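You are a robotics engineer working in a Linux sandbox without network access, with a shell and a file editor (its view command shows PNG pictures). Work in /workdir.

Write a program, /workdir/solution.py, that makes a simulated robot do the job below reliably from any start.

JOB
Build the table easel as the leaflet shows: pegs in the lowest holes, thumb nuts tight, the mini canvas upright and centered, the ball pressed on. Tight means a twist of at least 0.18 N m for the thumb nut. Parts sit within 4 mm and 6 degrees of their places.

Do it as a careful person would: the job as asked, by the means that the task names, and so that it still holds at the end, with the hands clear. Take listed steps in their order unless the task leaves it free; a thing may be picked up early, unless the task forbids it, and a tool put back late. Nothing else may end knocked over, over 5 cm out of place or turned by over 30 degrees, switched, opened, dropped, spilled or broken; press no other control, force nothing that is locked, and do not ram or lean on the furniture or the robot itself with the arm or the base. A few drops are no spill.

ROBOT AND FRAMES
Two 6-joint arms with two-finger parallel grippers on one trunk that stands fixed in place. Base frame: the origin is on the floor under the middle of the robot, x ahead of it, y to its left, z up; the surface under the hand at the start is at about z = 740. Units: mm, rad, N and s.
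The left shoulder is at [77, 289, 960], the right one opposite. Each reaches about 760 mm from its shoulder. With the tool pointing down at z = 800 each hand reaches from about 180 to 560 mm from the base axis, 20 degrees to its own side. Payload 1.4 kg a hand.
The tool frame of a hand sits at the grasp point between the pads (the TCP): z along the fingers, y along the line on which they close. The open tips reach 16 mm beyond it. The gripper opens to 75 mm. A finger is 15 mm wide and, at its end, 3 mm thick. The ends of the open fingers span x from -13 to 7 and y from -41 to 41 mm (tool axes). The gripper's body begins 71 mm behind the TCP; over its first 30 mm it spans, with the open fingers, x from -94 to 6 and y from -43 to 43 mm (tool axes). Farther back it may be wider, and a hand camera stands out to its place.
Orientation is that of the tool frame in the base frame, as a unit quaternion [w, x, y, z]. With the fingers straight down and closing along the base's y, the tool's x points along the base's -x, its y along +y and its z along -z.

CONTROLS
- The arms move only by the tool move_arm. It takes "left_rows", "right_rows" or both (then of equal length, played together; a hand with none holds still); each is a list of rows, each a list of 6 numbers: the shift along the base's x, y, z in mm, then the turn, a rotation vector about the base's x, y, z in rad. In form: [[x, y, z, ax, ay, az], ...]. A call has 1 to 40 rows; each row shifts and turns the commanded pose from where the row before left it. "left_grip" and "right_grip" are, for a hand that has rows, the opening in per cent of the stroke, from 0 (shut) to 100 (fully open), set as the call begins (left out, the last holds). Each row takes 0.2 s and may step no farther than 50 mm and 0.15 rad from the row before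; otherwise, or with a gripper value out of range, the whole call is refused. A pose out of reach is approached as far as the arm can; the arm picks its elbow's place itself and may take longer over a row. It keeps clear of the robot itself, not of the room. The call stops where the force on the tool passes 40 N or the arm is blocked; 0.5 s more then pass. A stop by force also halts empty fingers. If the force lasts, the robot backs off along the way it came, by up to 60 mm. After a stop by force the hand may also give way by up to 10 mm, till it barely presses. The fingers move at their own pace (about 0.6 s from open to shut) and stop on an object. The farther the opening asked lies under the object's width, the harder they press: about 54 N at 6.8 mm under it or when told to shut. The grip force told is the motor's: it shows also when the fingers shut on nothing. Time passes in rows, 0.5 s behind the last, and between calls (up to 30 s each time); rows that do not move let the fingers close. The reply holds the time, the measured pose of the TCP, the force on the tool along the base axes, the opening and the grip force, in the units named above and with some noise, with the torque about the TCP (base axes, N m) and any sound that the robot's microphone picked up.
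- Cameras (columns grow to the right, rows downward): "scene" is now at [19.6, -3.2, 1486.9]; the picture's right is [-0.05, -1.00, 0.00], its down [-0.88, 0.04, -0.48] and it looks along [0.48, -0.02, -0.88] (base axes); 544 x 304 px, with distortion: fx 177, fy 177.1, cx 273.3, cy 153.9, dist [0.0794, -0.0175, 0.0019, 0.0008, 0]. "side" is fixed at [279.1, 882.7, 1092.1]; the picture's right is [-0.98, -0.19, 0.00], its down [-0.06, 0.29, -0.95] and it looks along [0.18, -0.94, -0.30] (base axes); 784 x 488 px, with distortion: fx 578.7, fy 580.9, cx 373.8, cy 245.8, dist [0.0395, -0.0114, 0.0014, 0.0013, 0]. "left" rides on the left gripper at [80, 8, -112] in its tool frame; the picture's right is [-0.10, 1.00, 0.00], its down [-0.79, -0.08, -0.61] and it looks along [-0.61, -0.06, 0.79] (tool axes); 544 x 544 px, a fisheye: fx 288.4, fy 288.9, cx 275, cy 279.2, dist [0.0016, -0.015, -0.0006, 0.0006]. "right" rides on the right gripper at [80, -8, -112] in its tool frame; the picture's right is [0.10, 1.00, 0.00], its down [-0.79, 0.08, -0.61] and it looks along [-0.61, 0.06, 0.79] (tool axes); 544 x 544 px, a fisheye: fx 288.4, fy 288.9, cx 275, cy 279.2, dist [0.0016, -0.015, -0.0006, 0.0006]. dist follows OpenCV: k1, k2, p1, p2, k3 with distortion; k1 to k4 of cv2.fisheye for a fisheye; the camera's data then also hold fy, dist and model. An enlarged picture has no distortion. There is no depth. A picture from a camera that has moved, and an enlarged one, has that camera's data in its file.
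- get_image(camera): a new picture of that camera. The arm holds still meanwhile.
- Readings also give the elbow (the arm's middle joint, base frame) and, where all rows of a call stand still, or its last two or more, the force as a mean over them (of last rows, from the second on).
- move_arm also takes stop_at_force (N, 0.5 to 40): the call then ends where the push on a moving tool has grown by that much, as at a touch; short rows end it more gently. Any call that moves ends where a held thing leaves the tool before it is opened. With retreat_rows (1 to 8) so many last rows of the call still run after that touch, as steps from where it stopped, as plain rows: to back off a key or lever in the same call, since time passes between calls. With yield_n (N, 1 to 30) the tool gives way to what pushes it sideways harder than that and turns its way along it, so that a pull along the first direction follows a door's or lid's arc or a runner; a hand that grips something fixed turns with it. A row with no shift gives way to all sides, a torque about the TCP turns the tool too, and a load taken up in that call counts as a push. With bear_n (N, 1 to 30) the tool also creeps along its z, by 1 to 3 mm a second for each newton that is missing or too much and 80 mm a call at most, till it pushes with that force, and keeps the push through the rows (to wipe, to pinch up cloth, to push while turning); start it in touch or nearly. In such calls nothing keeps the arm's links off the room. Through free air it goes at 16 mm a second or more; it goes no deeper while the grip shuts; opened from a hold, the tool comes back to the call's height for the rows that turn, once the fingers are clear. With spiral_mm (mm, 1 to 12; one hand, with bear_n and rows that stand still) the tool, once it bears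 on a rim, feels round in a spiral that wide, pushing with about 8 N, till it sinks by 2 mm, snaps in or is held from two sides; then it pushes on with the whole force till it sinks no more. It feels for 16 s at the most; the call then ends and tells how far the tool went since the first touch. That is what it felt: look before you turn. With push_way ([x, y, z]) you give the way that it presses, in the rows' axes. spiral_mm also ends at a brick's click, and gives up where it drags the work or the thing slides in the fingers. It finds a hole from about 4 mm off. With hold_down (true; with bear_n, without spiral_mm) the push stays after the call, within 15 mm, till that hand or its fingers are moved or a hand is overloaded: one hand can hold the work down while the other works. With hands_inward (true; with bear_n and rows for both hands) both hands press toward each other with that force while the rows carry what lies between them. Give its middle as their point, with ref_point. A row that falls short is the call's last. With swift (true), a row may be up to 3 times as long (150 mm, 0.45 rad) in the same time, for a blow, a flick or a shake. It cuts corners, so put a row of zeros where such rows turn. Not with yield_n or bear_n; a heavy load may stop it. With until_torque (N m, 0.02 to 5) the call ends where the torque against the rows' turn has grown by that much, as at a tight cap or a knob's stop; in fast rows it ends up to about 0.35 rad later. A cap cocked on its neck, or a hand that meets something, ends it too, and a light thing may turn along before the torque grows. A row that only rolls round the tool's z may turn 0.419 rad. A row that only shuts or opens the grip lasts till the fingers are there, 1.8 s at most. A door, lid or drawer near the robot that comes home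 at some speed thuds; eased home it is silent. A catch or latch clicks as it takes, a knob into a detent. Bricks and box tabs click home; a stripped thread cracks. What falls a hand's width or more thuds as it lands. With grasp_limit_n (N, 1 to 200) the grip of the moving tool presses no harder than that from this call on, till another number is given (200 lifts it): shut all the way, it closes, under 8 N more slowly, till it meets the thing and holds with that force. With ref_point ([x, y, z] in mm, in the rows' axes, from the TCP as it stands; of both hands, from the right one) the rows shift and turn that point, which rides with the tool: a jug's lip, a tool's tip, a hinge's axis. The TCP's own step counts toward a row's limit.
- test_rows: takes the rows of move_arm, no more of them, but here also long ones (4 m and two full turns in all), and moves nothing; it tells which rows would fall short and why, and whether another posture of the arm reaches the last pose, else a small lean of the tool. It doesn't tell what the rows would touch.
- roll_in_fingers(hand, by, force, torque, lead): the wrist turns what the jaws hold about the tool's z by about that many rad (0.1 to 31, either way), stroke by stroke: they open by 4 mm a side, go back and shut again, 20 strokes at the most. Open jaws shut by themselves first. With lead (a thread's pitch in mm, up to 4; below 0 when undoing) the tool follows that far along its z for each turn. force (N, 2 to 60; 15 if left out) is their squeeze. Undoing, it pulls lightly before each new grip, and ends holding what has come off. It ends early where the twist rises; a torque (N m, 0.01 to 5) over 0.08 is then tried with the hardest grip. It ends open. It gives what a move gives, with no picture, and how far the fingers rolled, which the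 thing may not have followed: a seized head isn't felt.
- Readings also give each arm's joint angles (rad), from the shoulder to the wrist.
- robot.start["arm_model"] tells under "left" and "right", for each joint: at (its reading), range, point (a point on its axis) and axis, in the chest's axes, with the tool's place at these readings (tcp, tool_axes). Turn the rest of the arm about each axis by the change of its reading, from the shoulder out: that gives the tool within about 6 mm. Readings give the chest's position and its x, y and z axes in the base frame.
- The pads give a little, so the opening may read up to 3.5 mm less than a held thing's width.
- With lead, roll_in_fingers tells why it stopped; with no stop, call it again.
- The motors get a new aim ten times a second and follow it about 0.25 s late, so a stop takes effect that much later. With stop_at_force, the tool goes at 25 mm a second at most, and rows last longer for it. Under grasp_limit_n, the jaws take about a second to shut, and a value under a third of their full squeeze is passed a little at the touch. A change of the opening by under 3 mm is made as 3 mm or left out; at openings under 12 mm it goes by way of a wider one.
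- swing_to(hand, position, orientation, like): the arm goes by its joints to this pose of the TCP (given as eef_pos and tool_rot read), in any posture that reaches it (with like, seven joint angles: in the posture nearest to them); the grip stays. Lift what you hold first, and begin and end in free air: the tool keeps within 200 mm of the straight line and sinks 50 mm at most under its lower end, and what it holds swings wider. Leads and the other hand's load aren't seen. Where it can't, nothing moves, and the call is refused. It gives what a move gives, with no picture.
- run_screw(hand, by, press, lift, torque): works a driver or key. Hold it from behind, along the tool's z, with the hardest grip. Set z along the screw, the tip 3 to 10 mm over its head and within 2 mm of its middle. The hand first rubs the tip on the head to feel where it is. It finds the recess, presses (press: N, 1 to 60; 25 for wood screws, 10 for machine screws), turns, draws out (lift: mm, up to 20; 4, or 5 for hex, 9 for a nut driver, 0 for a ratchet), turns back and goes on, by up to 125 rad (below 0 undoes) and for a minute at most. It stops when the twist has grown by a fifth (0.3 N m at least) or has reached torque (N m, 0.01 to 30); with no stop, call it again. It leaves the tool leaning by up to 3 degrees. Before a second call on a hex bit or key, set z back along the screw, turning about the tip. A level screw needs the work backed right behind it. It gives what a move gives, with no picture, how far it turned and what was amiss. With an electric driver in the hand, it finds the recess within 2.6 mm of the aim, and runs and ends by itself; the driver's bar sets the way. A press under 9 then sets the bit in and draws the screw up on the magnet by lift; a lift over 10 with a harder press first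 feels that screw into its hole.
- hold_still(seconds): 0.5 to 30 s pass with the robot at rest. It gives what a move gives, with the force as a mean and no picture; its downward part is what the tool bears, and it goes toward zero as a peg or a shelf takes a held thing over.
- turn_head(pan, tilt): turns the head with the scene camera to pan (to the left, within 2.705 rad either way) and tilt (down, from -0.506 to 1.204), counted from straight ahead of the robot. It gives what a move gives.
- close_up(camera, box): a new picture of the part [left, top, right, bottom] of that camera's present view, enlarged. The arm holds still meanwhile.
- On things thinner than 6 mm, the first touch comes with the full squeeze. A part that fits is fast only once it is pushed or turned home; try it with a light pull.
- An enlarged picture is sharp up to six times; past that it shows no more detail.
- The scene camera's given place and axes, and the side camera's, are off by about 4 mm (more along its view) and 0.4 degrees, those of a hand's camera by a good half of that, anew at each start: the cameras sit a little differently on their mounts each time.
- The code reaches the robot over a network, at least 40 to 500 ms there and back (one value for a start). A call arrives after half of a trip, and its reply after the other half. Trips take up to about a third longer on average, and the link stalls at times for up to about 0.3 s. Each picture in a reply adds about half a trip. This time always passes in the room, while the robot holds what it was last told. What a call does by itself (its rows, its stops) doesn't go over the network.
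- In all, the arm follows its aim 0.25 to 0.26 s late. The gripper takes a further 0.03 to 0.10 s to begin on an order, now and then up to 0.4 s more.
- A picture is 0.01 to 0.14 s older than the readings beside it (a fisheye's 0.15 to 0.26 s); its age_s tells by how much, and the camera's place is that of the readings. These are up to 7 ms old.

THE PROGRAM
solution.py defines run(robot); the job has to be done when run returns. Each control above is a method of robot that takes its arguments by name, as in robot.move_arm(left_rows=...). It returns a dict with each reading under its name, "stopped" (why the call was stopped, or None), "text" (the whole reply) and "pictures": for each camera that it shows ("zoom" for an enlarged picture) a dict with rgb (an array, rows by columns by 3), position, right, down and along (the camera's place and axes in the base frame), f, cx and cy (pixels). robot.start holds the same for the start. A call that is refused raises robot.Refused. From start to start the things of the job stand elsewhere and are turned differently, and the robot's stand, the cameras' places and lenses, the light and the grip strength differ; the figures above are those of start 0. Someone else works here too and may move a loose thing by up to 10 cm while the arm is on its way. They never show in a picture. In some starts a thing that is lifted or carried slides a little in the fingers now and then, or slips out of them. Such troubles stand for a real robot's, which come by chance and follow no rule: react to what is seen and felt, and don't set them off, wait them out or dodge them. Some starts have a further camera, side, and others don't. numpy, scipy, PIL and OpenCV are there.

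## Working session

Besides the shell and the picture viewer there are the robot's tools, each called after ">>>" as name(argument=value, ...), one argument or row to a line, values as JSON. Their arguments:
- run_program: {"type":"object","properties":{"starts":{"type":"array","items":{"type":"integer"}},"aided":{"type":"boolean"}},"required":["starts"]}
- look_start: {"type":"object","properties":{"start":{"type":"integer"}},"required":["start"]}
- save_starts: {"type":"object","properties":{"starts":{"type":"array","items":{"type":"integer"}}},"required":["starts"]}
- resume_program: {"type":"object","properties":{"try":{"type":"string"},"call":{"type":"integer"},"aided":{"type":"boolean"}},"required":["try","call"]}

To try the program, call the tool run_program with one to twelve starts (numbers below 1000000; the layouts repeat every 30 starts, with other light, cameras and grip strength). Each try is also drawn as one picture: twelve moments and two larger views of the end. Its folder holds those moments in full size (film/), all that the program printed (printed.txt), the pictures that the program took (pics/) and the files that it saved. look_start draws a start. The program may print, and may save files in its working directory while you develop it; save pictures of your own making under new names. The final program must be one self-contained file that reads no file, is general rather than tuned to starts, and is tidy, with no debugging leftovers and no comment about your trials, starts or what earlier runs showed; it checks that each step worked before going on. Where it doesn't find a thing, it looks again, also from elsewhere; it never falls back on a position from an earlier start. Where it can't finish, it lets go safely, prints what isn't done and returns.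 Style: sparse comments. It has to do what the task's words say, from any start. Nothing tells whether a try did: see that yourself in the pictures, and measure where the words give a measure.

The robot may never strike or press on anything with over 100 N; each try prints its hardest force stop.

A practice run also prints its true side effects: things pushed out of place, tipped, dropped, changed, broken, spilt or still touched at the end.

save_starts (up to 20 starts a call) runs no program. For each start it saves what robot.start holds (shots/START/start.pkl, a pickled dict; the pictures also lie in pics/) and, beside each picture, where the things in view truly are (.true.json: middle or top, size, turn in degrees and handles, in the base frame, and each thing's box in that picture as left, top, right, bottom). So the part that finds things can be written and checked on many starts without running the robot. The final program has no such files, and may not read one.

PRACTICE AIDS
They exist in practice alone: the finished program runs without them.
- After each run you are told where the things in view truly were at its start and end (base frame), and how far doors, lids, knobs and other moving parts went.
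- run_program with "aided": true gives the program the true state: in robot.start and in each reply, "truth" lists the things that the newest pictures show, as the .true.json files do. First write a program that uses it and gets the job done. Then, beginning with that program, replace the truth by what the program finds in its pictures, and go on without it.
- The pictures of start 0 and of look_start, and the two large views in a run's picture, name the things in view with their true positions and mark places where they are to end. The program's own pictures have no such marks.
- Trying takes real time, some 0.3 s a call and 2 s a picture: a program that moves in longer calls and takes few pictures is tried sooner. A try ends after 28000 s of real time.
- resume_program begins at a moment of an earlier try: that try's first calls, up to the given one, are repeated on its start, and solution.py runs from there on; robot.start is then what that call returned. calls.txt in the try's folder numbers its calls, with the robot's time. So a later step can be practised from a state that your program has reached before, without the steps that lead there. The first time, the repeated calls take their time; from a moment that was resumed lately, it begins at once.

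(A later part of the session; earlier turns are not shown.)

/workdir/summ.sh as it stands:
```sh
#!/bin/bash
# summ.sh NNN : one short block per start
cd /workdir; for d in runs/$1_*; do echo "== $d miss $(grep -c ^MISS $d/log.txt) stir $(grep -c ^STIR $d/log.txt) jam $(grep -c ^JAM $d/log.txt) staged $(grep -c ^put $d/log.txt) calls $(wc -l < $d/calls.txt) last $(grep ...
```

>>> run_program(
  starts=[84,114,88,118,91,121,82,92,83,113],
  aided=true,
)

```text
start 84: the program ran to its end; ended at 1835 s after 841 calls; force stops 0; side effects: none; picture: runs/061_start84/film.png
truly, at the start (base frame, mm): easel base middle [496.0, 146.0, 764.0], turned -163.0 degrees; easel upright middle [458.0, 436.0, 748.0], turned -9.0 degrees; ledge peg middle [703.0, -92.0, 747.0], turned 29.0 degrees; easel upright middle [561.0, 399.0, 748.0], turned 14.0 degrees; ledge peg middle [569.0, -5.0, 747.0], turned -40.0 degrees; canvas ledge middle [725.0, 152.0, 750.0], turned -92.0 degrees; cross rail middle [442.0, -75.0, 748.0], turned 58.0 degrees; easel mast middle [384.0, 447.0, 746.0], turned 6.0 degrees; mini canvas middle [711.0, 424.0, 821.0], turned -52.0 degrees; canvas clamp middle [554.0, -183.0, 753.0], turned -149.0 degrees; thumb nut middle [659.0, -173.0, 747.0], turned -153.0 degrees; thumb nut middle [644.0, -2.0, 747.0], turned 156.0 degrees; mast ball middle [516.0, -284.0, 751.0], turned 156.0 degrees; peg holder middle [410.0, -250.0, 755.0], turned -90.0 degrees
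truly, at the end (base frame, mm): easel base middle [440.0, -53.0, 764.0], turned -106.0 degrees; easel upright middle [412.0, -112.0, 848.0], turned 74.0 degrees; ledge peg middle [400.0, -109.0, 803.0], turned -130.0 degrees; easel upright middle [447.0, 13.0, 848.0], turned 75.0 degrees; ledge peg middle [436.0, 16.0, 803.0], turned -110.0 degrees; canvas ledge middle [411.0, -44.0, 821.0], turned -106.0 degrees; cross rail middle [442.0, -54.0, 916.0], turned 74.0 degrees; easel mast middle [437.0, -52.0, 887.0], turned 74.0 degrees; mini canvas middle [416.0, -45.0, 898.0], turned -106.0 degrees; canvas clamp middle [441.0, -53.0, 976.0], turned -106.0 degrees; thumb nut middle [462.0, 9.0, 930.0], turned -90.0 degrees; thumb nut middle [427.0, -116.0, 930.0], turned -179.0 degrees; mast ball middle [461.0, -58.0, 1014.0], turned -167.0 degrees; peg holder middle [410.0, -250.0, 755.0], turned -90.0 degrees; wine charm box middle [430.0, -690.0, 753.0], turned -82.0 degrees

start 114: the program ran to its end; ended at 2219 s after 901 calls; force stops 0; side effects: none; picture: runs/061_start114/film.png
truly, at the start (base frame, mm): easel base middle [496.0, 146.0, 764.0], turned -163.0 degrees; easel upright middle [458.0, 436.0, 748.0], turned -9.0 degrees; ledge peg middle [703.0, -92.0, 747.0], turned 29.0 degrees; easel upright middle [561.0, 399.0, 748.0], turned 14.0 degrees; ledge peg middle [569.0, -5.0, 747.0], turned -40.0 degrees; canvas ledge middle [725.0, 152.0, 750.0], turned -92.0 degrees; cross rail middle [442.0, -75.0, 748.0], turned 58.0 degrees; easel mast middle [384.0, 447.0, 746.0], turned 6.0 degrees; mini canvas middle [711.0, 424.0, 821.0], turned -52.0 degrees; canvas clamp middle [554.0, -183.0, 753.0], turned -149.0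 degrees; thumb nut middle [659.0, -173.0, 747.0], turned -153.0 degrees; thumb nut middle [644.0, -2.0, 747.0], turned 156.0 degrees; mast ball middle [516.0, -284.0, 751.0], turned 156.0 degrees; peg holder middle [410.0, -250.0, 755.0], turned -90.0 degrees; wine charm box middle [430.0, -690.0, 753.0], turned -82.0 degrees
truly, at the end (base frame, mm): easel base middle [439.0, -49.0, 764.0], turned -105.0 degrees; easel upright middle [412.0, -109.0, 848.0], turned 74.0 degrees; ledge peg middle [400.0, -106.0, 803.0], turned -101.0 degrees; easel upright middle [444.0, 16.0, 848.0], turned 75.0 degrees; ledge peg middle [433.0, 19.0, 803.0], turned -110.0 degrees; canvas ledge middle [410.0, -41.0, 821.0], turned -105.0 degrees; cross rail middle [440.0, -50.0, 916.0], turned 75.0 degrees; easel mast middle [436.0, -49.0, 887.0], turned 75.0 degrees; mini canvas middle [419.0, -22.0, 898.0], turned -105.0 degrees; canvas clamp middle [439.0, -51.0, 976.0], turned -105.0 degrees; thumb nut middle [458.0, 12.0, 931.0], turned -176.0 degrees; thumb nut middle [426.0, -113.0, 931.0], turned 176.0 degrees; mast ball middle [459.0, -55.0, 1015.0], turned -133.0 degrees; peg holder middle [410.0, -250.0, 755.0], turned -90.0 degrees; wine charm box middle [430.0, -690.0, 753.0], turned -82.0 degrees

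start 88: the program ran to its end; ended at 1893 s after 862 calls; force stops 0; side effects: none; picture: runs/061_start88/film.png
truly, at the start (base frame, mm): easel base middle [566.0, 212.0, 764.0], turned -102.0 degrees; easel upright middle [464.0, 542.0, 748.0], turned 2.0 degrees; ledge peg middle [671.0, -166.0, 747.0], turned 44.0 degrees; easel upright middle [513.0, 503.0, 748.0], turned -4.0 degrees; ledge peg middle [697.0, -34.0, 747.0], turned 85.0 degrees; canvas ledge middle [530.0, 37.0, 750.0], turned 0.0 degrees; cross rail middle [368.0, 70.0, 748.0], turned 91.0 degrees; easel mast middle [394.0, 456.0, 746.0], turned -11.0 degrees; mini canvas middle [696.0, 527.0, 821.0], turned -73.0 degrees; canvas clamp middle [475.0, -86.0, 753.0], turned -96.0 degrees; thumb nut middle [614.0, -69.0, 747.0], turned 144.0 degrees; thumb nut middle [503.0, -159.0, 747.0], turned -39.0 degrees; mast ball middle [384.0, 291.0, 751.0], turned 166.0 degrees; peg holder middle [410.0, -150.0, 755.0], turned -90.0 degrees; wine charm box middle [430.0, -590.0, 753.0], turned -82.0 degrees; varnish jar middle [430.0, -690.0, 760.0], turned -90.0 degrees
truly, at the end (base frame, mm): easel base middle [421.0, 73.0, 764.0], turned 89.0 degrees; easel upright middle [434.0, 138.0, 848.0], turned 87.0 degrees; ledge peg middle [443.0, 8.0, 803.0], turned 89.0 degrees; easel upright middle [431.0, 8.0, 848.0], turned 87.0 degrees; ledge peg middle [447.0, 137.0, 803.0], turned 84.0 degrees; canvas ledge middle [451.0, 72.0, 821.0], turned 89.0 degrees; cross rail middle [419.0, 73.0, 916.0], turned 89.0 degrees; easel mast middle [424.0, 73.0, 887.0], turned 89.0 degrees; mini canvas middle [447.0, 73.0, 898.0], turned 89.0 degrees; canvas clamp middle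 [420.0, 73.0, 976.0], turned 89.0 degrees; thumb nut middle [419.0, 138.0, 931.0], turned -153.0 degrees; thumb nut middle [416.0, 8.0, 931.0], turned -143.0 degrees; mast ball middle [400.0, 74.0, 1014.0], turned 77.0 degrees; wine charm box middle [430.0, -590.0, 753.0], turned -82.0 degrees; varnish jar middle [430.0, -690.0, 760.0], turned -90.0 degrees; brush box middle [540.0, -630.0, 751.0], turned -92.0 degrees

start 118: the program ran to its end; ended at 2349 s after 1101 calls; force stops 0; side effects: none; picture: runs/061_start118/film.png
truly, at the start (base frame, mm): easel base middle [566.0, 212.0, 764.0], turned -102.0 degrees; easel upright middle [464.0, 543.0, 748.0], turned 2.0 degrees; ledge peg middle [671.0, -166.0, 747.0], turned 45.0 degrees; easel upright middle [512.0, 504.0, 748.0], turned -4.0 degrees; ledge peg middle [697.0, -34.0, 747.0], turned 85.0 degrees; canvas ledge middle [530.0, 37.0, 750.0], turned 0.0 degrees; cross rail middle [368.0, 70.0, 748.0], turned 91.0 degrees; easel mast middle [394.0, 456.0, 746.0], turned -11.0 degrees; mini canvas middle [696.0, 527.0, 821.0], turned -73.0 degrees; canvas clamp middle [475.0, -86.0, 753.0], turned -96.0 degrees; thumb nut middle [614.0, -69.0, 747.0], turned 144.0 degrees; thumb nut middle [503.0, -158.0, 747.0], turned -39.0 degrees; mast ball middle [384.0, 291.0, 751.0], turned 166.0 degrees; peg holder middle [410.0, -150.0, 755.0], turned -90.0 degrees; wine charm box middle [430.0, -590.0, 753.0], turned -82.0 degrees; varnish jar middle [430.0, -690.0, 760.0], turned -90.0 degrees
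truly, at the end (base frame, mm): easel base middle [415.0, 75.0, 764.0], turned 88.0 degrees; easel upright middle [429.0, 140.0, 848.0], turned 87.0 degrees; ledge peg middle [436.0, 9.0, 803.0], turned 93.0 degrees; easel upright middle [424.0, 10.0, 848.0], turned 86.0 degrees; ledge peg middle [443.0, 139.0, 803.0], turned 111.0 degrees; canvas ledge middle [445.0, 74.0, 821.0], turned 88.0 degrees; cross rail middle [413.0, 75.0, 916.0], turned 88.0 degrees; easel mast middle [418.0, 75.0, 887.0], turned 88.0 degrees; mini canvas middle [441.0, 70.0, 898.0], turned 88.0 degrees; canvas clamp middle [414.0, 74.0, 976.0], turned 88.0 degrees; thumb nut middle [414.0, 140.0, 930.0], turned 177.0 degrees; thumb nut middle [409.0, 10.0, 931.0], turned -148.0 degrees; mast ball middle [393.0, 75.0, 1014.0], turned 112.0 degrees; wine charm box middle [430.0, -590.0, 753.0], turned -82.0 degrees; varnish jar middle [430.0, -690.0, 760.0], turned -90.0 degrees; brush box middle [540.0, -630.0, 751.0], turned -92.0 degrees

start 91: the program ran to its end; ended at 2079 s after 871 calls; force stops 0; side effects: none; picture: runs/061_start91/film.png
truly, at the start (base frame, mm): easel base middle [551.0, 133.0, 764.0], turned 5.0 degrees; easel upright middle [566.0, 399.0, 748.0], turned -11.0 degrees; ledge peg middle [392.0, -389.0, 747.0], turned -2.0 degrees; easel upright middle [451.0, 337.0, 748.0], turned 12.0 degrees; ledge peg middle [378.0, 53.0, 747.0], turned -51.0 degrees; canvas ledge middle [574.0, -83.0, 750.0], turned 20.0 degrees; cross rail middle [549.0, -243.0, 748.0], turned 17.0 degrees; easel mast middle [378.0, 291.0, 746.0], turned 0.0 degrees; mini canvas middle [738.0, 366.0, 821.0], turned -99.0 degrees; canvas clamp middle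 [723.0, 56.0, 753.0], turned -112.0 degrees; thumb nut middle [494.0, -326.0, 747.0], turned -168.0 degrees; thumb nut middle [420.0, -159.0, 747.0], turned 130.0 degrees; mast ball middle [729.0, -206.0, 751.0], turned -16.0 degrees; peg holder middle [410.0, -300.0, 755.0], turned -90.0 degrees; wine charm box middle [430.0, -740.0, 753.0], turned -82.0 degrees
truly, at the end (base frame, mm): easel base middle [420.0, -93.0, 764.0], turned 88.0 degrees; easel upright middle [432.0, -29.0, 848.0], turned 87.0 degrees; ledge peg middle [440.0, -158.0, 803.0], turned 90.0 degrees; easel upright middle [428.0, -158.0, 848.0], turned 88.0 degrees; ledge peg middle [444.0, -29.0, 803.0], turned 77.0 degrees; canvas ledge middle [449.0, -94.0, 821.0], turned 88.0 degrees; cross rail middle [417.0, -93.0, 915.0], turned 88.0 degrees; easel mast middle [422.0, -92.0, 887.0], turned 88.0 degrees; mini canvas middle [446.0, -92.0, 898.0], turned 87.0 degrees; canvas clamp middle [417.0, -91.0, 976.0], turned 88.0 degrees; thumb nut middle [413.0, -158.0, 930.0], turned -158.0 degrees; thumb nut middle [417.0, -28.0, 930.0], turned 2.0 degrees; mast ball middle [396.0, -91.0, 1014.0], turned 39.0 degrees; peg holder middle [410.0, -300.0, 755.0], turned -90.0 degrees; wine charm box middle [430.0, -740.0, 753.0], turned -82.0 degrees

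start 121: the program ran to its end; ended at 1987 s after 1034 calls; force stops 0; side effects: none; picture: runs/061_start121/film.png
truly, at the start (base frame, mm): easel base middle [551.0, 133.0, 764.0], turned 5.0 degrees; easel upright middle [566.0, 399.0, 748.0], turned -11.0 degrees; ledge peg middle [392.0, -389.0, 747.0], turned -2.0 degrees; easel upright middle [450.0, 337.0, 748.0], turned 12.0 degrees; ledge peg middle [378.0, 53.0, 747.0], turned -50.0 degrees; canvas ledge middle [574.0, -83.0, 750.0], turned 20.0 degrees; cross rail middle [549.0, -243.0, 748.0], turned 17.0 degrees; easel mast middle [378.0, 291.0, 746.0], turned 0.0 degrees; mini canvas middle [738.0, 366.0, 821.0], turned -99.0 degrees; canvas clamp middle [723.0, 56.0, 753.0], turned -112.0 degrees; thumb nut middle [494.0, -325.0, 747.0], turned -168.0 degrees; thumb nut middle [420.0, -159.0, 747.0], turned 130.0 degrees; mast ball middle [729.0, -206.0, 751.0], turned -16.0 degrees; peg holder middle [410.0, -300.0, 755.0], turned -90.0 degrees
truly, at the end (base frame, mm): easel base middle [421.0, -99.0, 764.0], turned 88.0 degrees; easel upright middle [430.0, -165.0, 848.0], turned 87.0 degrees; ledge peg middle [442.0, -165.0, 803.0], turned 95.0 degrees; easel upright middle [434.0, -35.0, 848.0], turned 86.0 degrees; ledge peg middle [447.0, -36.0, 803.0], turned 84.0 degrees; canvas ledge middle [451.0, -100.0, 821.0], turned 88.0 degrees; cross rail middle [419.0, -99.0, 916.0], turned 88.0 degrees; easel mast middle [424.0, -100.0, 887.0], turned 88.0 degrees; mini canvas middle [446.0, -101.0, 898.0], turned 88.0 degrees; canvas clamp middle [420.0, -99.0, 976.0], turned 88.0 degrees; thumb nut middle [415.0, -164.0, 931.0], turned -55.0 degrees; thumb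 nut middle [419.0, -34.0, 931.0], turned 16.0 degrees; mast ball middle [400.0, -99.0, 1014.0], turned 29.0 degrees; peg holder middle [410.0, -300.0, 755.0], turned -90.0 degrees; wine charm box middle [430.0, -740.0, 753.0], turned -82.0 degrees

start 82: the program ran to its end; ended at 1896 s after 817 calls; force stops 0; side effects: none; picture: runs/061_start82/film.png
truly, at the start (base frame, mm): easel base middle [472.0, 182.0, 764.0], turned -122.0 degrees; easel upright middle [459.0, 501.0, 748.0], turned 7.0 degrees; ledge peg middle [334.0, 6.0, 747.0], turned -130.0 degrees; easel upright middle [505.0, 481.0, 748.0], turned 0.0 degrees; ledge peg middle [479.0, -153.0, 747.0], turned 10.0 degrees; canvas ledge middle [514.0, -7.0, 750.0], turned 178.0 degrees; cross rail middle [472.0, -85.0, 748.0], turned 173.0 degrees; easel mast middle [374.0, 505.0, 746.0], turned -3.0 degrees; mini canvas middle [641.0, 468.0, 821.0], turned -129.0 degrees; canvas clamp middle [550.0, -232.0, 753.0], turned 2.0 degrees; thumb nut middle [694.0, -57.0, 747.0], turned -12.0 degrees; thumb nut middle [611.0, -111.0, 747.0], turned -49.0 degrees; mast ball middle [713.0, 85.0, 751.0], turned 81.0 degrees; peg holder middle [410.0, -200.0, 755.0], turned -90.0 degrees; wine charm box middle [430.0, -640.0, 753.0], turned -82.0 degrees; varnish jar middle [430.0, -740.0, 760.0], turned -90.0 degrees
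truly, at the end (base frame, mm): easel base middle [459.0, 151.0, 764.0], turned -164.0 degrees; easel upright middle [518.0, 179.0, 848.0], turned 16.0 degrees; ledge peg middle [515.0, 190.0, 803.0], turned -168.0 degrees; easel upright middle [393.0, 144.0, 848.0], turned 15.0 degrees; ledge peg middle [390.0, 156.0, 803.0], turned -171.0 degrees; canvas ledge middle [451.0, 180.0, 821.0], turned -164.0 degrees; cross rail middle [459.0, 149.0, 916.0], turned -164.0 degrees; easel mast middle [458.0, 154.0, 887.0], turned 16.0 degrees; mini canvas middle [451.0, 175.0, 898.0], turned -165.0 degrees; canvas clamp middle [458.0, 150.0, 976.0], turned -164.0 degrees; thumb nut middle [397.0, 130.0, 931.0], turned -32.0 degrees; thumb nut middle [522.0, 165.0, 931.0], turned -57.0 degrees; mast ball middle [464.0, 130.0, 1015.0], turned 75.0 degrees; wine charm box middle [430.0, -640.0, 753.0], turned -82.0 degrees; varnish jar middle [430.0, -740.0, 760.0], turned -90.0 degrees; peg holder middle [410.0, -200.0, 755.0], turned -90.0 degrees

start 92: the program ran to its end; ended at 1874 s after 787 calls; force stops 0; side effects: none; picture: runs/061_start92/film.png
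truly, at the start (base frame, mm): easel base middle [517.0, 110.0, 764.0], turned -87.0 degrees; easel upright middle [418.0, 458.0, 748.0], turned -3.0 degrees; ledge peg middle [388.0, -104.0, 747.0], turned 152.0 degrees; easel upright middle [565.0, 392.0, 748.0], turned -6.0 degrees; ledge peg middle [440.0, -213.0, 747.0], turned 76.0 degrees; canvas ledge middle [533.0, -52.0, 750.0], turned 3.0 degrees; cross rail middle [580.0, -152.0, 748.0], turned -13.0 degrees; easel mast middle [347.0, 341.0, 746.0], turned -3.0 degrees; mini canvas middle [721.0, 381.0, 821.0], turned -85.0 degrees; canvas clamp middle [296.0, -123.0, 753.0], turned -178.0 degrees; thumb nut middle [362.0, -43.0, 747.0], turned -45.0 degrees; thumb nut middle [468.0, -362.0, 747.0], turned -4.0 degrees; mast ball middle [523.0, -291.0, 751.0], turned -48.0 degrees; peg holder middle [360.0, -250.0, 755.0], turned -90.0 degrees
truly, at the end (base frame, mm): easel base middle [456.0, 95.0, 764.0], turned 91.0 degrees; easel upright middle [467.0, 160.0, 848.0], turned 89.0 degrees; ledge peg middle [480.0, 160.0, 803.0], turned 67.0 degrees; easel upright middle [468.0, 30.0, 848.0], turned 89.0 degrees; ledge peg middle [481.0, 29.0, 803.0], turned 95.0 degrees; canvas ledge middle [487.0, 95.0, 821.0], turned 91.0 degrees; cross rail middle [455.0, 94.0, 916.0], turned 91.0 degrees; easel mast middle [460.0, 95.0, 887.0], turned 91.0 degrees; mini canvas middle [482.0, 95.0, 898.0], turned 90.0 degrees; canvas clamp middle [456.0, 95.0, 976.0], turned 91.0 degrees; thumb nut middle [454.0, 30.0, 931.0], turned 157.0 degrees; thumb nut middle [452.0, 160.0, 931.0], turned -6.0 degrees; mast ball middle [436.0, 94.0, 1015.0], turned 1.0 degrees; peg holder middle [360.0, -250.0, 755.0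], turned -90.0 degrees; wine charm box middle [380.0, -690.0, 753.0], turned -82.0 degrees

start 83: the program ran to its end; ended at 1767 s after 804 calls; force stops 0; side effects: none; picture: runs/061_start83/film.png
truly, at the start (base frame, mm): easel base middle [544.0, 153.0, 764.0], turned -1.0 degrees; easel upright middle [505.0, 400.0, 748.0], turned 3.0 degrees; ledge peg middle [602.0, -103.0, 747.0], turned -54.0 degrees; easel upright middle [559.0, 394.0, 748.0], turned -11.0 degrees; ledge peg middle [696.0, -157.0, 747.0], turned -20.0 degrees; canvas ledge middle [603.0, -6.0, 750.0], turned 5.0 degrees; cross rail middle [608.0, -242.0, 748.0], turned -98.0 degrees; easel mast middle [446.0, 404.0, 746.0], turned -9.0 degrees; mini canvas middle [687.0, 392.0, 821.0], turned -61.0 degrees; canvas clamp middle [434.0, -155.0, 753.0], turned 72.0 degrees; thumb nut middle [549.0, -127.0, 747.0], turned 125.0 degrees; thumb nut middle [518.0, -282.0, 747.0], turned -51.0 degrees; mast ball middle [416.0, -5.0, 751.0], turned -55.0 degrees; peg holder middle [460.0, -250.0, 755.0], turned -90.0 degrees; wine charm box middle [480.0, -690.0, 753.0], turned -82.0 degrees
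truly, at the end (base frame, mm): easel base middle [507.0, 154.0, 764.0], turned 29.0 degrees; easel upright middle [455.0, 113.0, 848.0], turned 29.0 degrees; ledge peg middle [461.0, 102.0, 803.0], turned 52.0 degrees; easel upright middle [568.0, 176.0, 848.0], turned 29.0 degrees; ledge peg middle [575.0, 165.0, 803.0], turned 36.0 degrees; canvas ledge middle [522.0, 128.0, 821.0], turned 29.0 degrees; cross rail middle [506.0, 156.0, 916.0], turned -151.0 degrees; easel mast middle [508.0, 152.0, 887.0], turned 29.0 degrees; mini canvas middle [520.0, 132.0, 898.0], turned 30.0 degrees; canvas clamp middle [506.0, 155.0, 976.0], turned 30.0 degrees; thumb nut middle [448.0, 126.0, 931.0], turned -139.0 degrees; thumb nut middle [561.0, 189.0, 931.0], turned -17.0 degrees; mast ball middle [495.0, 173.0, 1014.0], turned -41.0 degrees; peg holder middle [460.0, -250.0, 755.0], turned -90.0 degrees; wine charm box middle [480.0, -690.0, 753.0], turned -82.0 degrees

start 113: the program ran to its end; ended at 1884 s after 837 calls; force stops 0; side effects: none; picture: runs/061_start113/film.png
truly, at the start (base frame, mm): easel base middle [544.0, 153.0, 764.0], turned -1.0 degrees; easel upright middle [505.0, 399.0, 748.0], turned 3.0 degrees; ledge peg middle [602.0, -104.0, 747.0], turned -54.0 degrees; easel upright middle [560.0, 394.0, 748.0], turned -11.0 degrees; ledge peg middle [696.0, -157.0, 747.0], turned -20.0 degrees; canvas ledge middle [603.0, -6.0, 750.0], turned 5.0 degrees; cross rail middle [608.0, -242.0, 748.0], turned -98.0 degrees; easel mast middle [446.0, 404.0, 746.0], turned -9.0 degrees; mini canvas middle [687.0, 392.0, 821.0], turned -61.0 degrees; canvas clamp middle [434.0, -155.0, 753.0], turned 72.0 degrees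; thumb nut middle [549.0, -127.0, 747.0], turned 125.0 degrees; thumb nut middle [518.0, -282.0, 747.0], turned -51.0 degrees; mast ball middle [416.0, -6.0, 751.0], turned -55.0 degrees; peg holder middle [460.0, -250.0, 755.0], turned -90.0 degrees; wine charm box middle [480.0, -690.0, 753.0], turned -82.0 degrees
truly, at the end (base frame, mm): easel base middle [506.0, 156.0, 764.0], turned 31.0 degrees; easel upright middle [456.0, 113.0, 848.0], turned 30.0 degrees; ledge peg middle [462.0, 103.0, 803.0], turned 53.0 degrees; easel upright middle [568.0, 180.0, 848.0], turned 29.0 degrees; ledge peg middle [574.0, 169.0, 803.0], turned 41.0 degrees; canvas ledge middle [522.0, 130.0, 821.0], turned 31.0 degrees; cross rail middle [506.0, 158.0, 916.0], turned -149.0 degrees; easel mast middle [507.0, 154.0, 887.0], turned 31.0 degrees; mini canvas middle [518.0, 134.0, 898.0], turned 31.0 degrees; canvas clamp middle [506.0, 158.0, 976.0], turned 31.0 degrees; thumb nut middle [448.0, 126.0, 930.0], turned -173.0 degrees; thumb nut middle [560.0, 193.0, 930.0], turned -126.0 degrees; mast ball middle [495.0, 175.0, 1014.0], turned -11.0 degrees; peg holder middle [460.0, -250.0, 755.0], turned -90.0 degrees; wine charm box middle [480.0, -690.0, 753.0], turned -82.0 degrees
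```

```bash
cd /workdir && ./summ.sh 061 8
```

```text
== runs/061_start113 miss 0 stir 0 jam 1 staged 5 calls 837 last 15 ball 1340 155
440:   # 477 move_arm stopped in row 5 (left hand): the held thing left the tool; the commanded pose is now th
441:TROUBLE the nut has slipped from the fingers 
623:   # 683 move_arm stopped in row 5 (left hand): the held thing left the tool; the commanded pose is now th
624:TROUBLE the left arm was stopped: stopped in row 5 (left hand): the held thing left the tool; the commande
784:DONE 1340 155
VERDICT upright[0,0,0] upright[1,0,0] peg[0,-1,0] peg[0,-2,0] ledge[0,0,-1] rail[1,1,1] nut[0,1,0] nut[0,1,0] mast[0,2,0] canvas[-1,4,-1] clamp[1,4,-1] ball[0,4,-2]
== runs/061_start114 miss 0 stir 3 jam 1 staged 6 calls 901 last 12 back 1397 130
802:TROUBLE the canvas can't be made out in its place 
821:TROUBLE the canvas can't be made out in its place 
840:TROUBLE the canvas can't be made out in its place 
VERDICT upright[1,0,0] upright[0,1,0] peg[1,-2,0] peg[0,-1,0] ledge[0,0,-1] rail[1,1,1] nut[1,-1,1] nut[0,1,1] mast[1,2,0] canvas[-21,2,-1] clamp[2,3,-1] ball[1,3,-1]
== runs/061_start118 miss 5 stir 6 jam 3 staged 11 calls 1101 last 15 ball 1668 211
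192:TROUBLE the upright isn't where it was 
321:TROUBLE no grip gets the peg to its place 
734:TROUBLE the canvas doesn't go in 
747:TROUBLE the canvas is held badly 
756:TROUBLE the canvas is held badly 
785:TROUBLE the canvas is held badly 
794:TROUBLE the canvas is held badly 
803:TROUBLE the canvas is held badly 
VERDICT upright[0,0,0] upright[0,0,0] peg[0,-2,0] peg[0,-4,-1] ledge[0,0,-1] rail[0,2,1] nut[0,1,1] nut[0,0,0] mast[0,2,0] canvas[-4,3,-1] clamp[-1,3,-1] ball[-1,4,-2]
== runs/061_start121 miss 5 stir 7 jam 7 staged 8 calls 1034 last 15 ball 1493 165
432:TROUBLE the rail doesn't go in 
734:TROUBLE the clamp isn't where it was 
899:DONE 1493 165
VERDICT upright[-1,0,0] upright[-1,1,0] peg[0,-2,0] peg[-1,-2,0] ledge[0,0,-1] rail[0,2,1] nut[0,1,1] nut[0,1,1] mast[-1,2,0] canvas[-1,4,-1] clamp[0,3,-1] ball[-1,3,-2]
== runs/061_start82 miss 0 stir 1 jam 3 staged 6 calls 817 last 15 ball 1367 133
736:DONE 1367 133
VERDICT upright[1,1,0] upright[0,0,0] peg[0,0,0] peg[0,-2,0] ledge[0,0,-1] rail[1,1,1] nut[1,1,1] nut[0,0,1] mast[0,2,0] canvas[1,3,-1] clamp[1,3,-1] ball[1,4,-1]
== runs/061_start83 miss 1 stir 2 jam 3 staged 3 calls 804 last 15 ball 1311 136
746:DONE 1311 136
VERDICT upright[0,1,0] upright[-1,1,0] peg[0,-1,0] peg[0,-2,0] ledge[1,0,-1] rail[0,2,1] nut[0,1,1] nut[-1,1,1] mast[0,2,0] canvas[1,3,-1] clamp[0,3,-1] ball[-1,5,-2]
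== runs/061_start84 miss 0 stir 2 jam 3 staged 5 calls 841 last 15 ball 1338 140
101:TROUBLE the left hand's camera doesn't find the parts where the head saw them 
900:DONE 1338 140
VERDICT upright[0,0,0] upright[-1,1,0] peg[0,-1,0] peg[0,-1,0] ledge[-1,0,-1] rail[0,2,1] nut[-1,1,0] nut[-1,2,0] mast[0,2,0] canvas[-1,3,-1] clamp[0,3,-1] ball[-1,4,-2]
== runs/061_start88 miss 0 stir 2 jam 8 staged 7 calls 862 last 15 ball 1386 151
773:DONE 1386 151
VERDICT upright[0,0,0] upright[0,0,0] peg[0,-1,0] peg[-1,-3,-1] ledge[0,0,-1] rail[0,2,1] nut[0,1,1] nut[0,0,1] mast[0,2,0] canvas[0,3,-1] clamp[0,3,-1] ball[1,3,-2]
== runs/061_start91 miss 0 stir 1 jam 6 staged 5 calls 871 last 15 ball 1481 156
330:   # 316 move_arm heard: thud, thud stopped in row 40 (right hand): the held thing left the tool; the comm
331:TROUBLE the right arm was stopped: stopped in row 40 (right hand): the held thing left the tool; the comma
751:RESEAT canvas right 2.6624885551492463 False
811:DONE 1481 156
VERDICT upright[0,1,0] upright[-1,2,0] peg[1,-1,0] peg[0,0,0] ledge[0,1,-1] rail[0,3,0] nut[0,2,0] nut[0,2,0] mast[1,3,0] canvas[2,3,-1] clamp[2,5,-1] ball[1,6,-1]
== runs/061_start92 miss 2 stir 7 jam 3 staged 2 calls 787 last 15 ball 1359 139
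744:DONE 1359 139
VERDICT upright[0,1,0] upright[0,-1,0] peg[-1,-2,0] peg[0,-3,-1] ledge[-1,-1,-1] rail[-1,1,1] nut[0,0,1] nut[0,0,1] mast[0,1,0] canvas[0,3,-1] clamp[0,2,-1] ball[-1,2,-1]
```

```bash
cd /workdir && grep -n CLOCK runs/061_start114/log.txt | cut -c1-60; sed -n 655,850p runs/061_start114/log.txt | cut -c1-190
```

```text
2:CLOCK -4 ready 2 1
116:CLOCK -3 bearings 116 19
132:CLOCK -2 parts 128 21
205:CLOCK -1 down 300 48
237:CLOCK 0 upright 359 51 [0,1,0]
273:CLOCK 1 upright 405 55 [0,1,0] [1,1,0]
317:CLOCK 2 peg 486 66 [0,1,0] [1,2,0] [1,-1,0]
365:CLOCK 3 peg 572 74 [-1,1,0] [0,2,0] [0,-1,0] [0,0,0]
410:CLOCK 4 ledge 668 82 [0,-1,0] [0,1,0] [0,-2,0] [0,0,0] [
464:CLOCK 5 rail 786 92 [0,0,0] [0,1,0] [0,-1,0] [0,0,0] [-1
538:CLOCK 6 nut 980 97 [1,1,0] [1,1,0] [0,-2,0] [1,-1,0] [0,
618:CLOCK 7 nut 1153 104 [1,0,0] [0,0,0] [1,-2,0] [0,-1,0] [
661:CLOCK 8 mast 1223 111 [1,1,0] [0,1,0] [1,-2,0] [0,0,0] [
697:CLOCK 9 canvas 1283 120 [1,1,0] [0,1,0] [1,-2,0] [0,-1,0
731:CLOCK 10 clamp 1333 125 [1,1,0] [0,1,0] [1,-2,0] [0,0,0]
781:CLOCK 11 ball 1391 130 [1,1,0] [0,1,0] [1,-2,0] [0,-1,0]
787:CLOCK 12 back 1397 130 [1,0,0] [0,1,0] [1,-2,0] [0,-1,0]
 sight [-0.16 -0.04 -0.66  0.2   0.17  0.  ] at 230 [-1.2  0.6  2.5]
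   rivals [-0.44  3.    6.    9.   12.  ] [1.25 1.15 0.79 0.8  0.8 ]
   watch mast 0.83 [('mast', 0.85), ('base', 0.0), ('upright', 0.95), ('upright', 0.94), ('peg', 0.0), ('peg', 0.0), ('ledge', 0.84), ('rail', 0.92), ('nut', 0.87), ('nut', 0.82)] [array([ 1
     shown 85
 seated [ 0.03 -0.04 -0.42 -0.06 -0.07 -0.05]
SAVED 9 call 707
CLOCK 8 mast 1223 111 [1,1,0] [0,1,0] [1,-2,0] [0,0,0] [0,0,-1] [0,2,1] [1,2,0] [0,2,0] [1,2,0]
DIRECT canvas left 6.79 [[-0.5, 0.0, 0.87, -39.93], [0.0, 1.0, 0.0, 0.0], [-0.87, 0.0, -0.5, 137.0]]
look canvas 0.82 [1.01] [ 4.48 -0.66  0.    0.    0.   -0.2 ] [-0.13  0.19 -0.32 -0.07  0.    0.1 ]
look canvas 0.91 [1.23] [ 1.02 -0.04  0.    0.    0.    0.45] [ 0.32 -0.07 -0.21  0.03 -0.   -0.05]
at grip [-0.55 -0.14 -0.28 -0.18 -0.07  0.25] None [0.8  0.88 0.5 ]
UNRACK 1.0 [-1.41 -1.1   6.57  6.75 -8.69  0.  ] [-56.87 -44.16   0.  ]
shut 17.4 18 [1.34 0.74 2.13]
hold canvas 0.82 [ 4.14  0.09 -1.35  0.02 -0.15 -0.74] 17.4
line up [0.]
hold canvas 0.83 [ 3.25  0.1   1.1  -0.02 -0.1  -1.03] 17.4
eye 780 51 1.87 221 [ 0.92 -0.14 -0.38] [-0.33 -0.77 -0.55]
   watch canvas 0.47 [('canvas', 0.65), ('base', 0.87), ('upright', 0.9), ('upright', 0.56), ('peg', 0.78), ('peg', 0.8), ('ledge', 0.9), ('rail', 0.85), ('nut', 0.77), ('nut', 0.65), ('mast
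     shown 86
 sight [ 6.66  2.6  19.38  0.16  0.87  1.04] at 8 [-2.65  0.92 -1.27]
SAVED 9h724 call 724
   watch canvas 0.57 [('canvas', 0.7), ('base', 0.85), ('upright', 0.68), ('upright', 0.47), ('peg', 0.8), ('peg', 0.78), ('ledge', 0.95), ('rail', 0.78), ('nut', 0.71), ('nut', 0.78), ('mas
     shown 87
 sight [ 0.27  0.15 10.5  -0.16 -0.01  0.04] at 8 [ 4.4 -0.5 -0.6]
   watch canvas 0.32 [('canvas', 0.63), ('base', 0.85), ('upright', 0.84), ('upright', 0.58), ('peg', 0.78), ('peg', 0.79), ('ledge', 0.65), ('rail', 0.84), ('nut', 0.65), ('nut', 0.76), ('m
     shown 88
   watch canvas 0.33 [('canvas', 0.63), ('base', 0.84), ('upright', 0.81), ('upright', 0.58), ('peg', 0.79), ('peg', 0.79), ('ledge', 0.64), ('rail', 0.87), ('nut', 0.66), ('nut', 0.78), ('m
     shown 89
 sight [ 1.09  0.82  3.44  0.14 -0.26  0.19] at 8 [ 2.9 -0.3  0.5]
   watch canvas 0.32 [('canvas', 0.63), ('base', 0.83), ('upright', 0.82), ('upright', 0.65), ('peg', 0.78), ('peg', 0.82), ('ledge', 0.65), ('rail', 0.82), ('nut', 0.86), ('nut', 0.73), ('m
     shown 90
   watch canvas 0.32 [('canvas', 0.63), ('base', 0.83), ('upright', 0.79), ('upright', 0.63), ('peg', 0.77), ('peg', 0.82), ('ledge', 0.65), ('rail', 0.85), ('nut', 0.88), ('nut', 0.72), ('m
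     shown 91
 sight [ 0.69 -0.04  0.57  0.28 -0.37 -0.23] at 10 [-2.8  0.4 -2.3]
   rivals [ 0.2  3.   6.   9.  12. ] [0.67 0.6  0.35 0.33 0.3 ]
   watch canvas 0.42 [('canvas', 0.46), ('base', 0.8), ('upright', 0.64), ('upright', 0.45), ('peg', 0.8), ('peg', 0.78), ('ledge', 0.68), ('rail', 0.8), ('nut', 0.59), ('nut', 0.0), ('mast'
     shown 92
   rivals [ 0.16  3.    6.    9.   12.  ] [0.69 0.5  0.25 0.29 0.3 ]
   watch canvas 0.42 [('canvas', 0.45), ('base', 0.8), ('upright', 0.66), ('upright', 0.45), ('peg', 0.8), ('peg', 0.77), ('ledge', 0.68), ('rail', 0.8), ('nut', 0.6), ('nut', 0.0), ('mast',
     shown 93
 seated [-0.35 -0.79  0.16 -2.02 -0.1  -0.22]
SAVED 10 call 748
CLOCK 9 canvas 1283 120 [1,1,0] [0,1,0] [1,-2,0] [0,-1,0] [0,0,-1] [0,2,1] [1,2,0] [0,2,0] [1,2,0] [-21,3,-1]
DIRECT clamp right 1.16 [[0.0, -1.0, 0.0, 0.0], [-0.71, 0.0, 0.71, 6.34], [-0.71, -0.0, -0.71, 24.66]]
look clamp 0.96 [1.47 0.99 1.45] [ 0.96  1.02  0.    0.    0.   -0.4 ] [ 0.23  0.04  0.13 -0.02  0.18  0.01]
look clamp 0.97 [1.48] [-0.41 -0.34  0.    0.    0.    0.12] [-0.03 -0.15  0.11  0.01  0.15 -0.01]
at grip [ 0.18 -0.02  0.65  0.06 -0.18 -0.21] None [-2.71 -0.73  1.81]
shut 49.4 50 [-1.17 -0.18  0.45]
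hold clamp 0.95 [ 0.22 -0.05 -0.31 -0.43 -0.01 -0.32] 49.4
line up [0.]
hold clamp 0.92 [-0.14 -0.13 -0.22 -0.11 -0.18  0.27] 49.4
eye 616 52 0.76 310 [ 0.03 -0.97 -0.24] [ 0.87 -0.19 -0.45]
   watch clamp 0.77 [('clamp', 0.85), ('base', 0.0), ('upright', 0.0), ('upright', 0.0), ('peg', 0.0), ('peg', 0.0), ('ledge', 0.0), ('rail', 0.0), ('nut', 0.0), ('nut', 0.0), ('mast', 0.8),
     shown 94
 sight [-0.21 -0.44 69.98  0.27 -0.01  0.07] at 36.5 [2.47 2.39 1.61]
SAVED 10h763 call 763
   watch clamp 0.85 [('clamp', 0.88), ('base', 0.0), ('upright', 0.0), ('upright', 0.0), ('peg', 0.0), ('peg', 0.0), ('ledge', 0.0), ('rail', 0.0), ('nut', 0.0), ('nut', 0.0), ('mast', 0.84)
     shown 95
 sight [-0.21  0.04 41.16 -0.35 -0.14  0.04] at 36.5 [-1.2 -0.5 -1.2]
   watch clamp 0.85 [('clamp', 0.89), ('base', 0.0), ('upright', 0.0), ('upright', 0.0), ('peg', 0.0), ('peg', 0.0), ('ledge', 0.0), ('rail', 0.0), ('nut', 0.0), ('nut', 0.0), ('mast', 0.86)
     shown 96
 sight [ 0.44  0.42 31.72 -0.18 -0.12 -0.09] at 36.5 [2.1 1.9 0.7]
   watch clamp 0.88 [('clamp', 0.9), ('base', 0.0), ('upright', 0.0), ('upright', 0.0), ('peg', 0.0), ('peg', 0.0), ('ledge', 0.0), ('rail', 0.23), ('nut', 0.26), ('nut', 0.0), ('mast', 0.72
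     shown 97
 sight [-0.39  0.14 13.15  0.05  0.35 -0.33] at 7 [-2.6 -1.9 -0.7]
   watch clamp 0.91 [('clamp', 0.91), ('base', 0.0), ('upright', 0.0), ('upright', 0.0), ('peg', 0.0), ('peg', 0.0), ('ledge', 0.0), ('rail', 0.73), ('nut', 0.4), ('nut', 0.0), ('mast', 0.69
     shown 98
 sight [ 0.78  0.52  2.6  -0.32 -0.24 -0.71] at 7 [-1.3 -1.7 -0.5]
   watch clamp 0.92 [('clamp', 0.92), ('base', 0.0), ('upright', 0.0), ('upright', 0.0), ('peg', 0.0), ('peg', 0.0), ('ledge', 0.0), ('rail', 0.78), ('nut', 0.39), ('nut', 0.0), ('mast', 0.7
     shown 99
 sight [0.4  0.58 1.14 0.95 0.17 0.1 ] at 10 [1.3 2.2 4.8]
   rivals [-0.36  3.    6.    9.   12.  ] [1.43 0.6  0.59 0.5  0.44]
   watch clamp 0.89 [('clamp', 0.91), ('base', 0.0), ('upright', 0.0), ('upright', 0.0), ('peg', 0.0), ('peg', 0.0), ('ledge', 0.0), ('rail', 0.03), ('nut', 0.39), ('nut', 0.0), ('mast', 0.7
     shown 100
 seated [ 0.57  0.11 -0.36 -0.84 -0.34 -0.15]
SAVED 11 call 789
CLOCK 10 clamp 1333 125 [1,1,0] [0,1,0] [1,-2,0] [0,0,0] [0,0,-1] [1,3,0] [1,2,0] [0,3,0] [1,3,0] [-21,4,-1] [0,5,-1]
DIRECT ball right 0.97 [[-0.79, 0.0, 0.61, -5.64], [0.0, 1.0, 0.0, 0.0], [-0.61, 0.0, -0.79, 18.34]]
look ball 0.79 [1.21] [ 0.89  0.11  0.    0.    0.   -1.95] [ 0.37 -0.01  0.42 -0.    0.01 -0.  ]
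look ball 0.78 [1.2] [-0.31 -0.35  0.    0.    0.   -0.86] [ 0.09  0.11  0.28 -0.   -0.   -0.  ]
at grip [-0.17  0.02  0.25 -0.1   0.11  0.23] None [-2.84 -0.4   1.17]
shut 23.7 26 [-0.53  0.11  0.38]
hold ball 0.89 [-2.33  0.12  0.71  0.04 -1.15  0.04] 23.7
line up [0.]
hold ball 0.92 [ 0.06  0.13 -0.07 -0.01 -0.38  0.05] 23.7
eye 598 60 2.59 262 [ 0.75 -0.65 -0.16] [ 0.51  0.7  -0.5 ]
   watch ball 0.79 [('ball', 0.87), ('base', 0.0), ('upright', 0.0), ('upright', 0.0), ('peg', 0.0), ('peg', 0.0), ('ledge', 0.0), ('rail', 0.0), ('nut', 0.0), ('nut', 0.0), ('mast', 0.71), 
     shown 101
 sight [-0.88  3.15 27.54  1.57  0.31  0.14] at 8.5 [-4.39 -2.16 -2.93]
SAVED 11h803 call 803
   watch ball 0.78 [('ball', 0.82), ('base', 0.0), ('upright', 0.0), ('upright', 0.0), ('peg', 0.0), ('peg', 0.0), ('ledge', 0.0), ('rail', 0.0), ('nut', 0.0), ('nut', 0.0), ('mast', 0.76), 
     shown 102
 sight [ 0.85  0.11 12.04 -0.95  0.81 -0.2 ] at 8.5 [3.6 0.  1.7]
   watch ball 0.74 [('ball', 0.82), ('base', 0.0), ('upright', 0.0), ('upright', 0.0), ('peg', 0.0), ('peg', 0.0), ('ledge', 0.0), ('rail', 0.0), ('nut', 0.0), ('nut', 0.0), ('mast', 0.76), 
     shown 103
 sight [ 0.06  0.2  11.15 -0.21  0.38 -0.58] at 8.5 [3.1 0.9 1.6]
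   watch ball 0.85 [('ball', 0.88), ('base', 0.0), ('upright', 0.0), ('upright', 0.0), ('peg', 0.0), ('peg', 0.0), ('ledge', 0.0), ('rail', 0.0), ('nut', 0.0), ('nut', 0.0), ('mast', 0.77), 
     shown 104
 sight [-0.37  0.13  3.73  0.86 -0.74 -0.12] at 8.5 [3.5 0.3 1.7]
   rivals [ 2.03  0.    6.    9.   12.  ] [1.17 1.14 0.45 0.32 0.26]
   watch ball 0.71 [('ball', 0.76), ('base', 0.0), ('upright', 0.0), ('upright', 0.0), ('peg', 0.0), ('peg', 0.0), ('ledge', 0.0), ('rail', 0.0), ('nut', 0.0), ('nut', 0.0), ('mast', 0.78), 
     shown 105
 seated [-0.32  0.02  2.01 -0.03 -0.08 -0.05]
STROKE right 7.499999999999999
   watch ball 0.88 [('ball', 0.86), ('base', 0.0), ('upright', 0.0), ('upright', 0.0), ('peg', 0.0), ('peg', 0.0), ('ledge', 0.0), ('rail', 0.0), ('nut', 0.0), ('nut', 0.0), ('mast', 0.7), (
     shown 106
 seated [ 0.74 -0.75  2.35  0.24  0.05 -0.14]
   watch ball 0.8 [('ball', 0.78), ('base', 0.0), ('upright', 0.0), ('upright', 0.0), ('peg', 0.0), ('peg', 0.0), ('ledge', 0.0), ('rail', 0.0), ('nut', 0.0), ('nut', 0.0), ('mast', 0.69), (
     shown 107
 seated [ 0.8  -0.77  2.23 -0.13  0.15 -0.07]
  press 2 [4.07 0.63 4.82] False
  press 4 [3.22 0.61 5.16] False
  press 6 [-1.89 -2.87  2.26] False
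  press 8 [3.02 0.2  6.77] False
  press 10 [-2.6  -2.06  3.33] False
  press 12 [-0.42 -2.03  6.44] False
  press 14 [ 3.54 -1.09  8.99] False
   # 836 move_arm heard: snap
  press 16 [-0.9  -3.26  7.71] True
   watch ball 0.74 [('ball', 0.71), ('base', 0.0), ('upright', 0.0), ('upright', 0.0), ('peg', 0.0), ('peg', 0.0), ('ledge', 0.0), ('rail', 0.0), ('nut', 0.0), ('nut', 0.0), ('mast', 0.69), 
     shown 108
 seated [ 1.39 -0.92  1.28 -0.14  0.08  0.04]
  LEAN [-1.47  2.74  0.33]
  drawn [  1.32 -13.01   2.54] 24.4 [6.78 1.34 2.37]
  drawn [ 2.08 -4.52  2.18] 24.4 [-3.64 -1.33 -2.2 ]
SAVED 12 call 845
CLOCK 11 ball 1391 130 [1,1,0] [0,1,0] [1,-2,0] [0,-1,0] [0,0,-1] [0,2,1] [1,0,1] [0,2,0] [1,2,0] [-21,3,-1] [2,4,-1] [1,4,-2]
HOLDER [56.87 44.16  0.    0.    0.    0.  ]
look holder 0.96 [1.42] [-3.37  8.56  0.    0.    0.    0.27] [-0.42 -0.06 -0.63  0.02 -0.06 -0.01]
look holder 0.95 [1.43] [-1.63  1.8   0.    0.    0.   -0.13] [ 0.62 -0.03  0.61  0.01  0.1   0.  ]
HOLDER [3.74 0.85 0.   0.   0.   0.14]
SAVED 13 call 852
CLOCK 12 back 1397 130 [1,0,0] [0,1,0] [1,-2,0] [0,-1,0] [0,0,-1] [1,1,1] [1,-1,1] [0,1,1] [1,2,0] [-21,2,-1] [2,3,-1] [1,3,-1]
eye 745 60 1.48 209 [ 0.58 -0.79 -0.19] [ 0.17 -0.04  0.98]
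   rivals [-0.59  3.    6.    9.   12.  ] [0.28 0.35 0.33 0.41 0.39]
   watch canvas 0.15 [('canvas', 0.14), ('base', 0.77), ('upright', 0.58), ('upright', 0.69), ('peg', 0.79), ('peg', 0.68), ('ledge', 0.51), ('rail', 0.0), ('nut', 0.0), ('nut', 0.0), ('mast
     shown 109
   rivals [-0.41  3.    6.    9.   12.  ] [0.22 0.21 0.23 0.33 0.23]
   watch canvas 0.2 [('canvas', 0.19), ('base', 0.77), ('upright', 0.6), ('upright', 0.68), ('peg', 0.8), ('peg', 0.72), ('ledge', 0.61), ('rail', 0.0), ('nut', 0.0), ('nut', 0.0), ('mast', 
     shown 110
eye 769 60 1.72 194 [ 0.89  0.4  -0.21] [ 0.17 -0.04  0.98]
   rivals [-0.46  3.    6.    9.   12.  ] [0.4  0.36 0.43 0.38 0.39]
   watch canvas 0.22 [('canvas', 0.21), ('base', 0.88), ('upright', 0.53), ('upright', 0.17), ('peg', 0.68), ('peg', 0.82), ('ledge', 0.85), ('rail', 0.0), ('nut', 0.0), ('nut', 0.0), ('mast
     shown 111
   rivals [-0.57  3.    6.    9.   12.  ] [0.42 0.45 0.44 0.34 0.29]
   watch canvas 0.21 [('canvas', 0.19), ('base', 0.88), ('upright', 0.52), ('upright', 0.26), ('peg', 0.67), ('peg', 0.75), ('ledge', 0.57), ('rail', 0.0), ('nut', 0.0), ('nut', 0.0), ('mast
     shown 112
TROUBLE the canvas can't be made out in its place 
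SAVED t861 call 861
confirm base 0.87 0.77
confirm holder 0.97 1.0
confirm block 0.97 0.98
eye 725 60 1.77 194 [ 0.89 -0.3  -0.34] [ 0.17 -0.05  0.98]
   rivals [ 0.73  3.    6.    9.   12.  ] [0.4  0.37 0.13 0.17 0.11]
   watch canvas 0.38 [('canvas', 0.36), ('base', 0.86), ('upright', 0.26), ('upright', 0.32), ('peg', 0.68), ('peg', 0.61), ('ledge', 0.63), ('rail', 0.0), ('nut', 0.0), ('nut', 0.0), ('mast
     shown 113
   rivals [ 1.18  6.    9.   12.  ] [0.4  0.13 0.17 0.06]
   watch canvas 0.37 [('canvas', 0.35), ('base', 0.86), ('upright', 0.27), ('upright', 0.33), ('peg', 0.67), ('peg', 0.61), ('ledge', 0.63), ('rail', 0.0), ('nut', 0.0), ('nut', 0.0), ('mast
     shown 114
eye 736 60 1.49 220 [ 0.64 -0.73 -0.26] [ 0.17 -0.05  0.98]
   rivals [-0.61  3.    6.    9.   12.  ] [0.36 0.33 0.21 0.26 0.24]
   watch canvas 0.3 [('canvas', 0.28), ('base', 0.83), ('upright', 0.52), ('upright', 0.49), ('peg', 0.8), ('peg', 0.56), ('ledge', 0.62), ('rail', 0.0), ('nut', 0.0), ('nut', 0.0), ('mast',
     shown 115
   rivals [ 0.46  3.    6.    9.   12.  ] [0.43 0.42 0.18 0.27 0.14]
   watch canvas 0.3 [('canvas', 0.29), ('base', 0.72), ('upright', 0.55), ('upright', 0.39), ('peg', 0.83), ('peg', 0.51), ('ledge', 0.54), ('rail', 0.0), ('nut', 0.0), ('nut', 0.0), ('mast'
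     shown 116
TROUBLE the canvas can't be made out in its place 
SAVED t879 call 879
confirm base 0.87 0.77
confirm holder 0.97 1.0
confirm block 0.97 0.98
eye 784 60 1.83 265 [ 0.86 -0.36 -0.35] [ 0.17 -0.05  0.98]
   rivals [ 0.25  3.    6.    9.   12.  ] [0.23 0.06 0.07 0.17 0.07]
   watch canvas 0.09 [('canvas', 0.06), ('base', 0.86), ('upright', 0.39), ('upright', 0.49), ('peg', 0.83), ('peg', 0.8), ('ledge', 0.62), ('rail', 0.0), ('nut', 0.0), ('nut', 0.0), ('mast'
     shown 117
   rivals [-1.  3.  6.  9. 12.] [0.23 0.07 0.07 0.16 0.07]
   watch canvas 0.22 [('canvas', 0.2), ('base', 0.85), ('upright', 0.39), ('upright', 0.5), ('peg', 0.83), ('peg', 0.8), ('ledge', 0.62), ('rail', 0.0), ('nut', 0.0), ('nut', 0.0), ('mast', 
     shown 118
eye 739 60 2.0 195 [ 0.73 -0.66 -0.2 ] [ 0.17 -0.05  0.98]
   rivals [ 1.35  6.    9.   12.  ] [0.36 0.1  0.17 0.11]
   watch canvas 0.36 [('canvas', 0.34), ('base', 0.82), ('upright', 0.59), ('upright', 0.63), ('peg', 0.6), ('peg', 0.76), ('ledge', 0.52), ('rail', 0.0), ('nut', 0.0), ('nut', 0.0), ('mast'
     shown 119
   rivals [ 2.87  0.    6.    9.   12.  ] [0.37 0.33 0.32 0.16 0.11]
   watch canvas 0.35 [('canvas', 0.33), ('base', 0.82), ('upright', 0.52), ('upright', 0.66), ('peg', 0.63), ('peg', 0.74), ('ledge', 0.53), ('rail', 0.0), ('nut', 0.0), ('nut', 0.0), ('mast
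     shown 120
TROUBLE the canvas can't be made out in its place 
SAVED t896 call 896
FAILED Traceback (most recent call last):
  File "solution.py", line 3003, in job
    b.persist(step, attempts); save('p' if n == -2 else f'{n + 1}', b)
    ~~~~~~~~~^^^^^^^^^^^^^^^^
  File "solution.py", line 2867, in persist
    return step()
  File "solution.py", line 2818, in check
    raise Trouble(f"the {seat.kind} can't be made out in its place")
<run_path>.Trouble: the canvas can't be made out in its place
```

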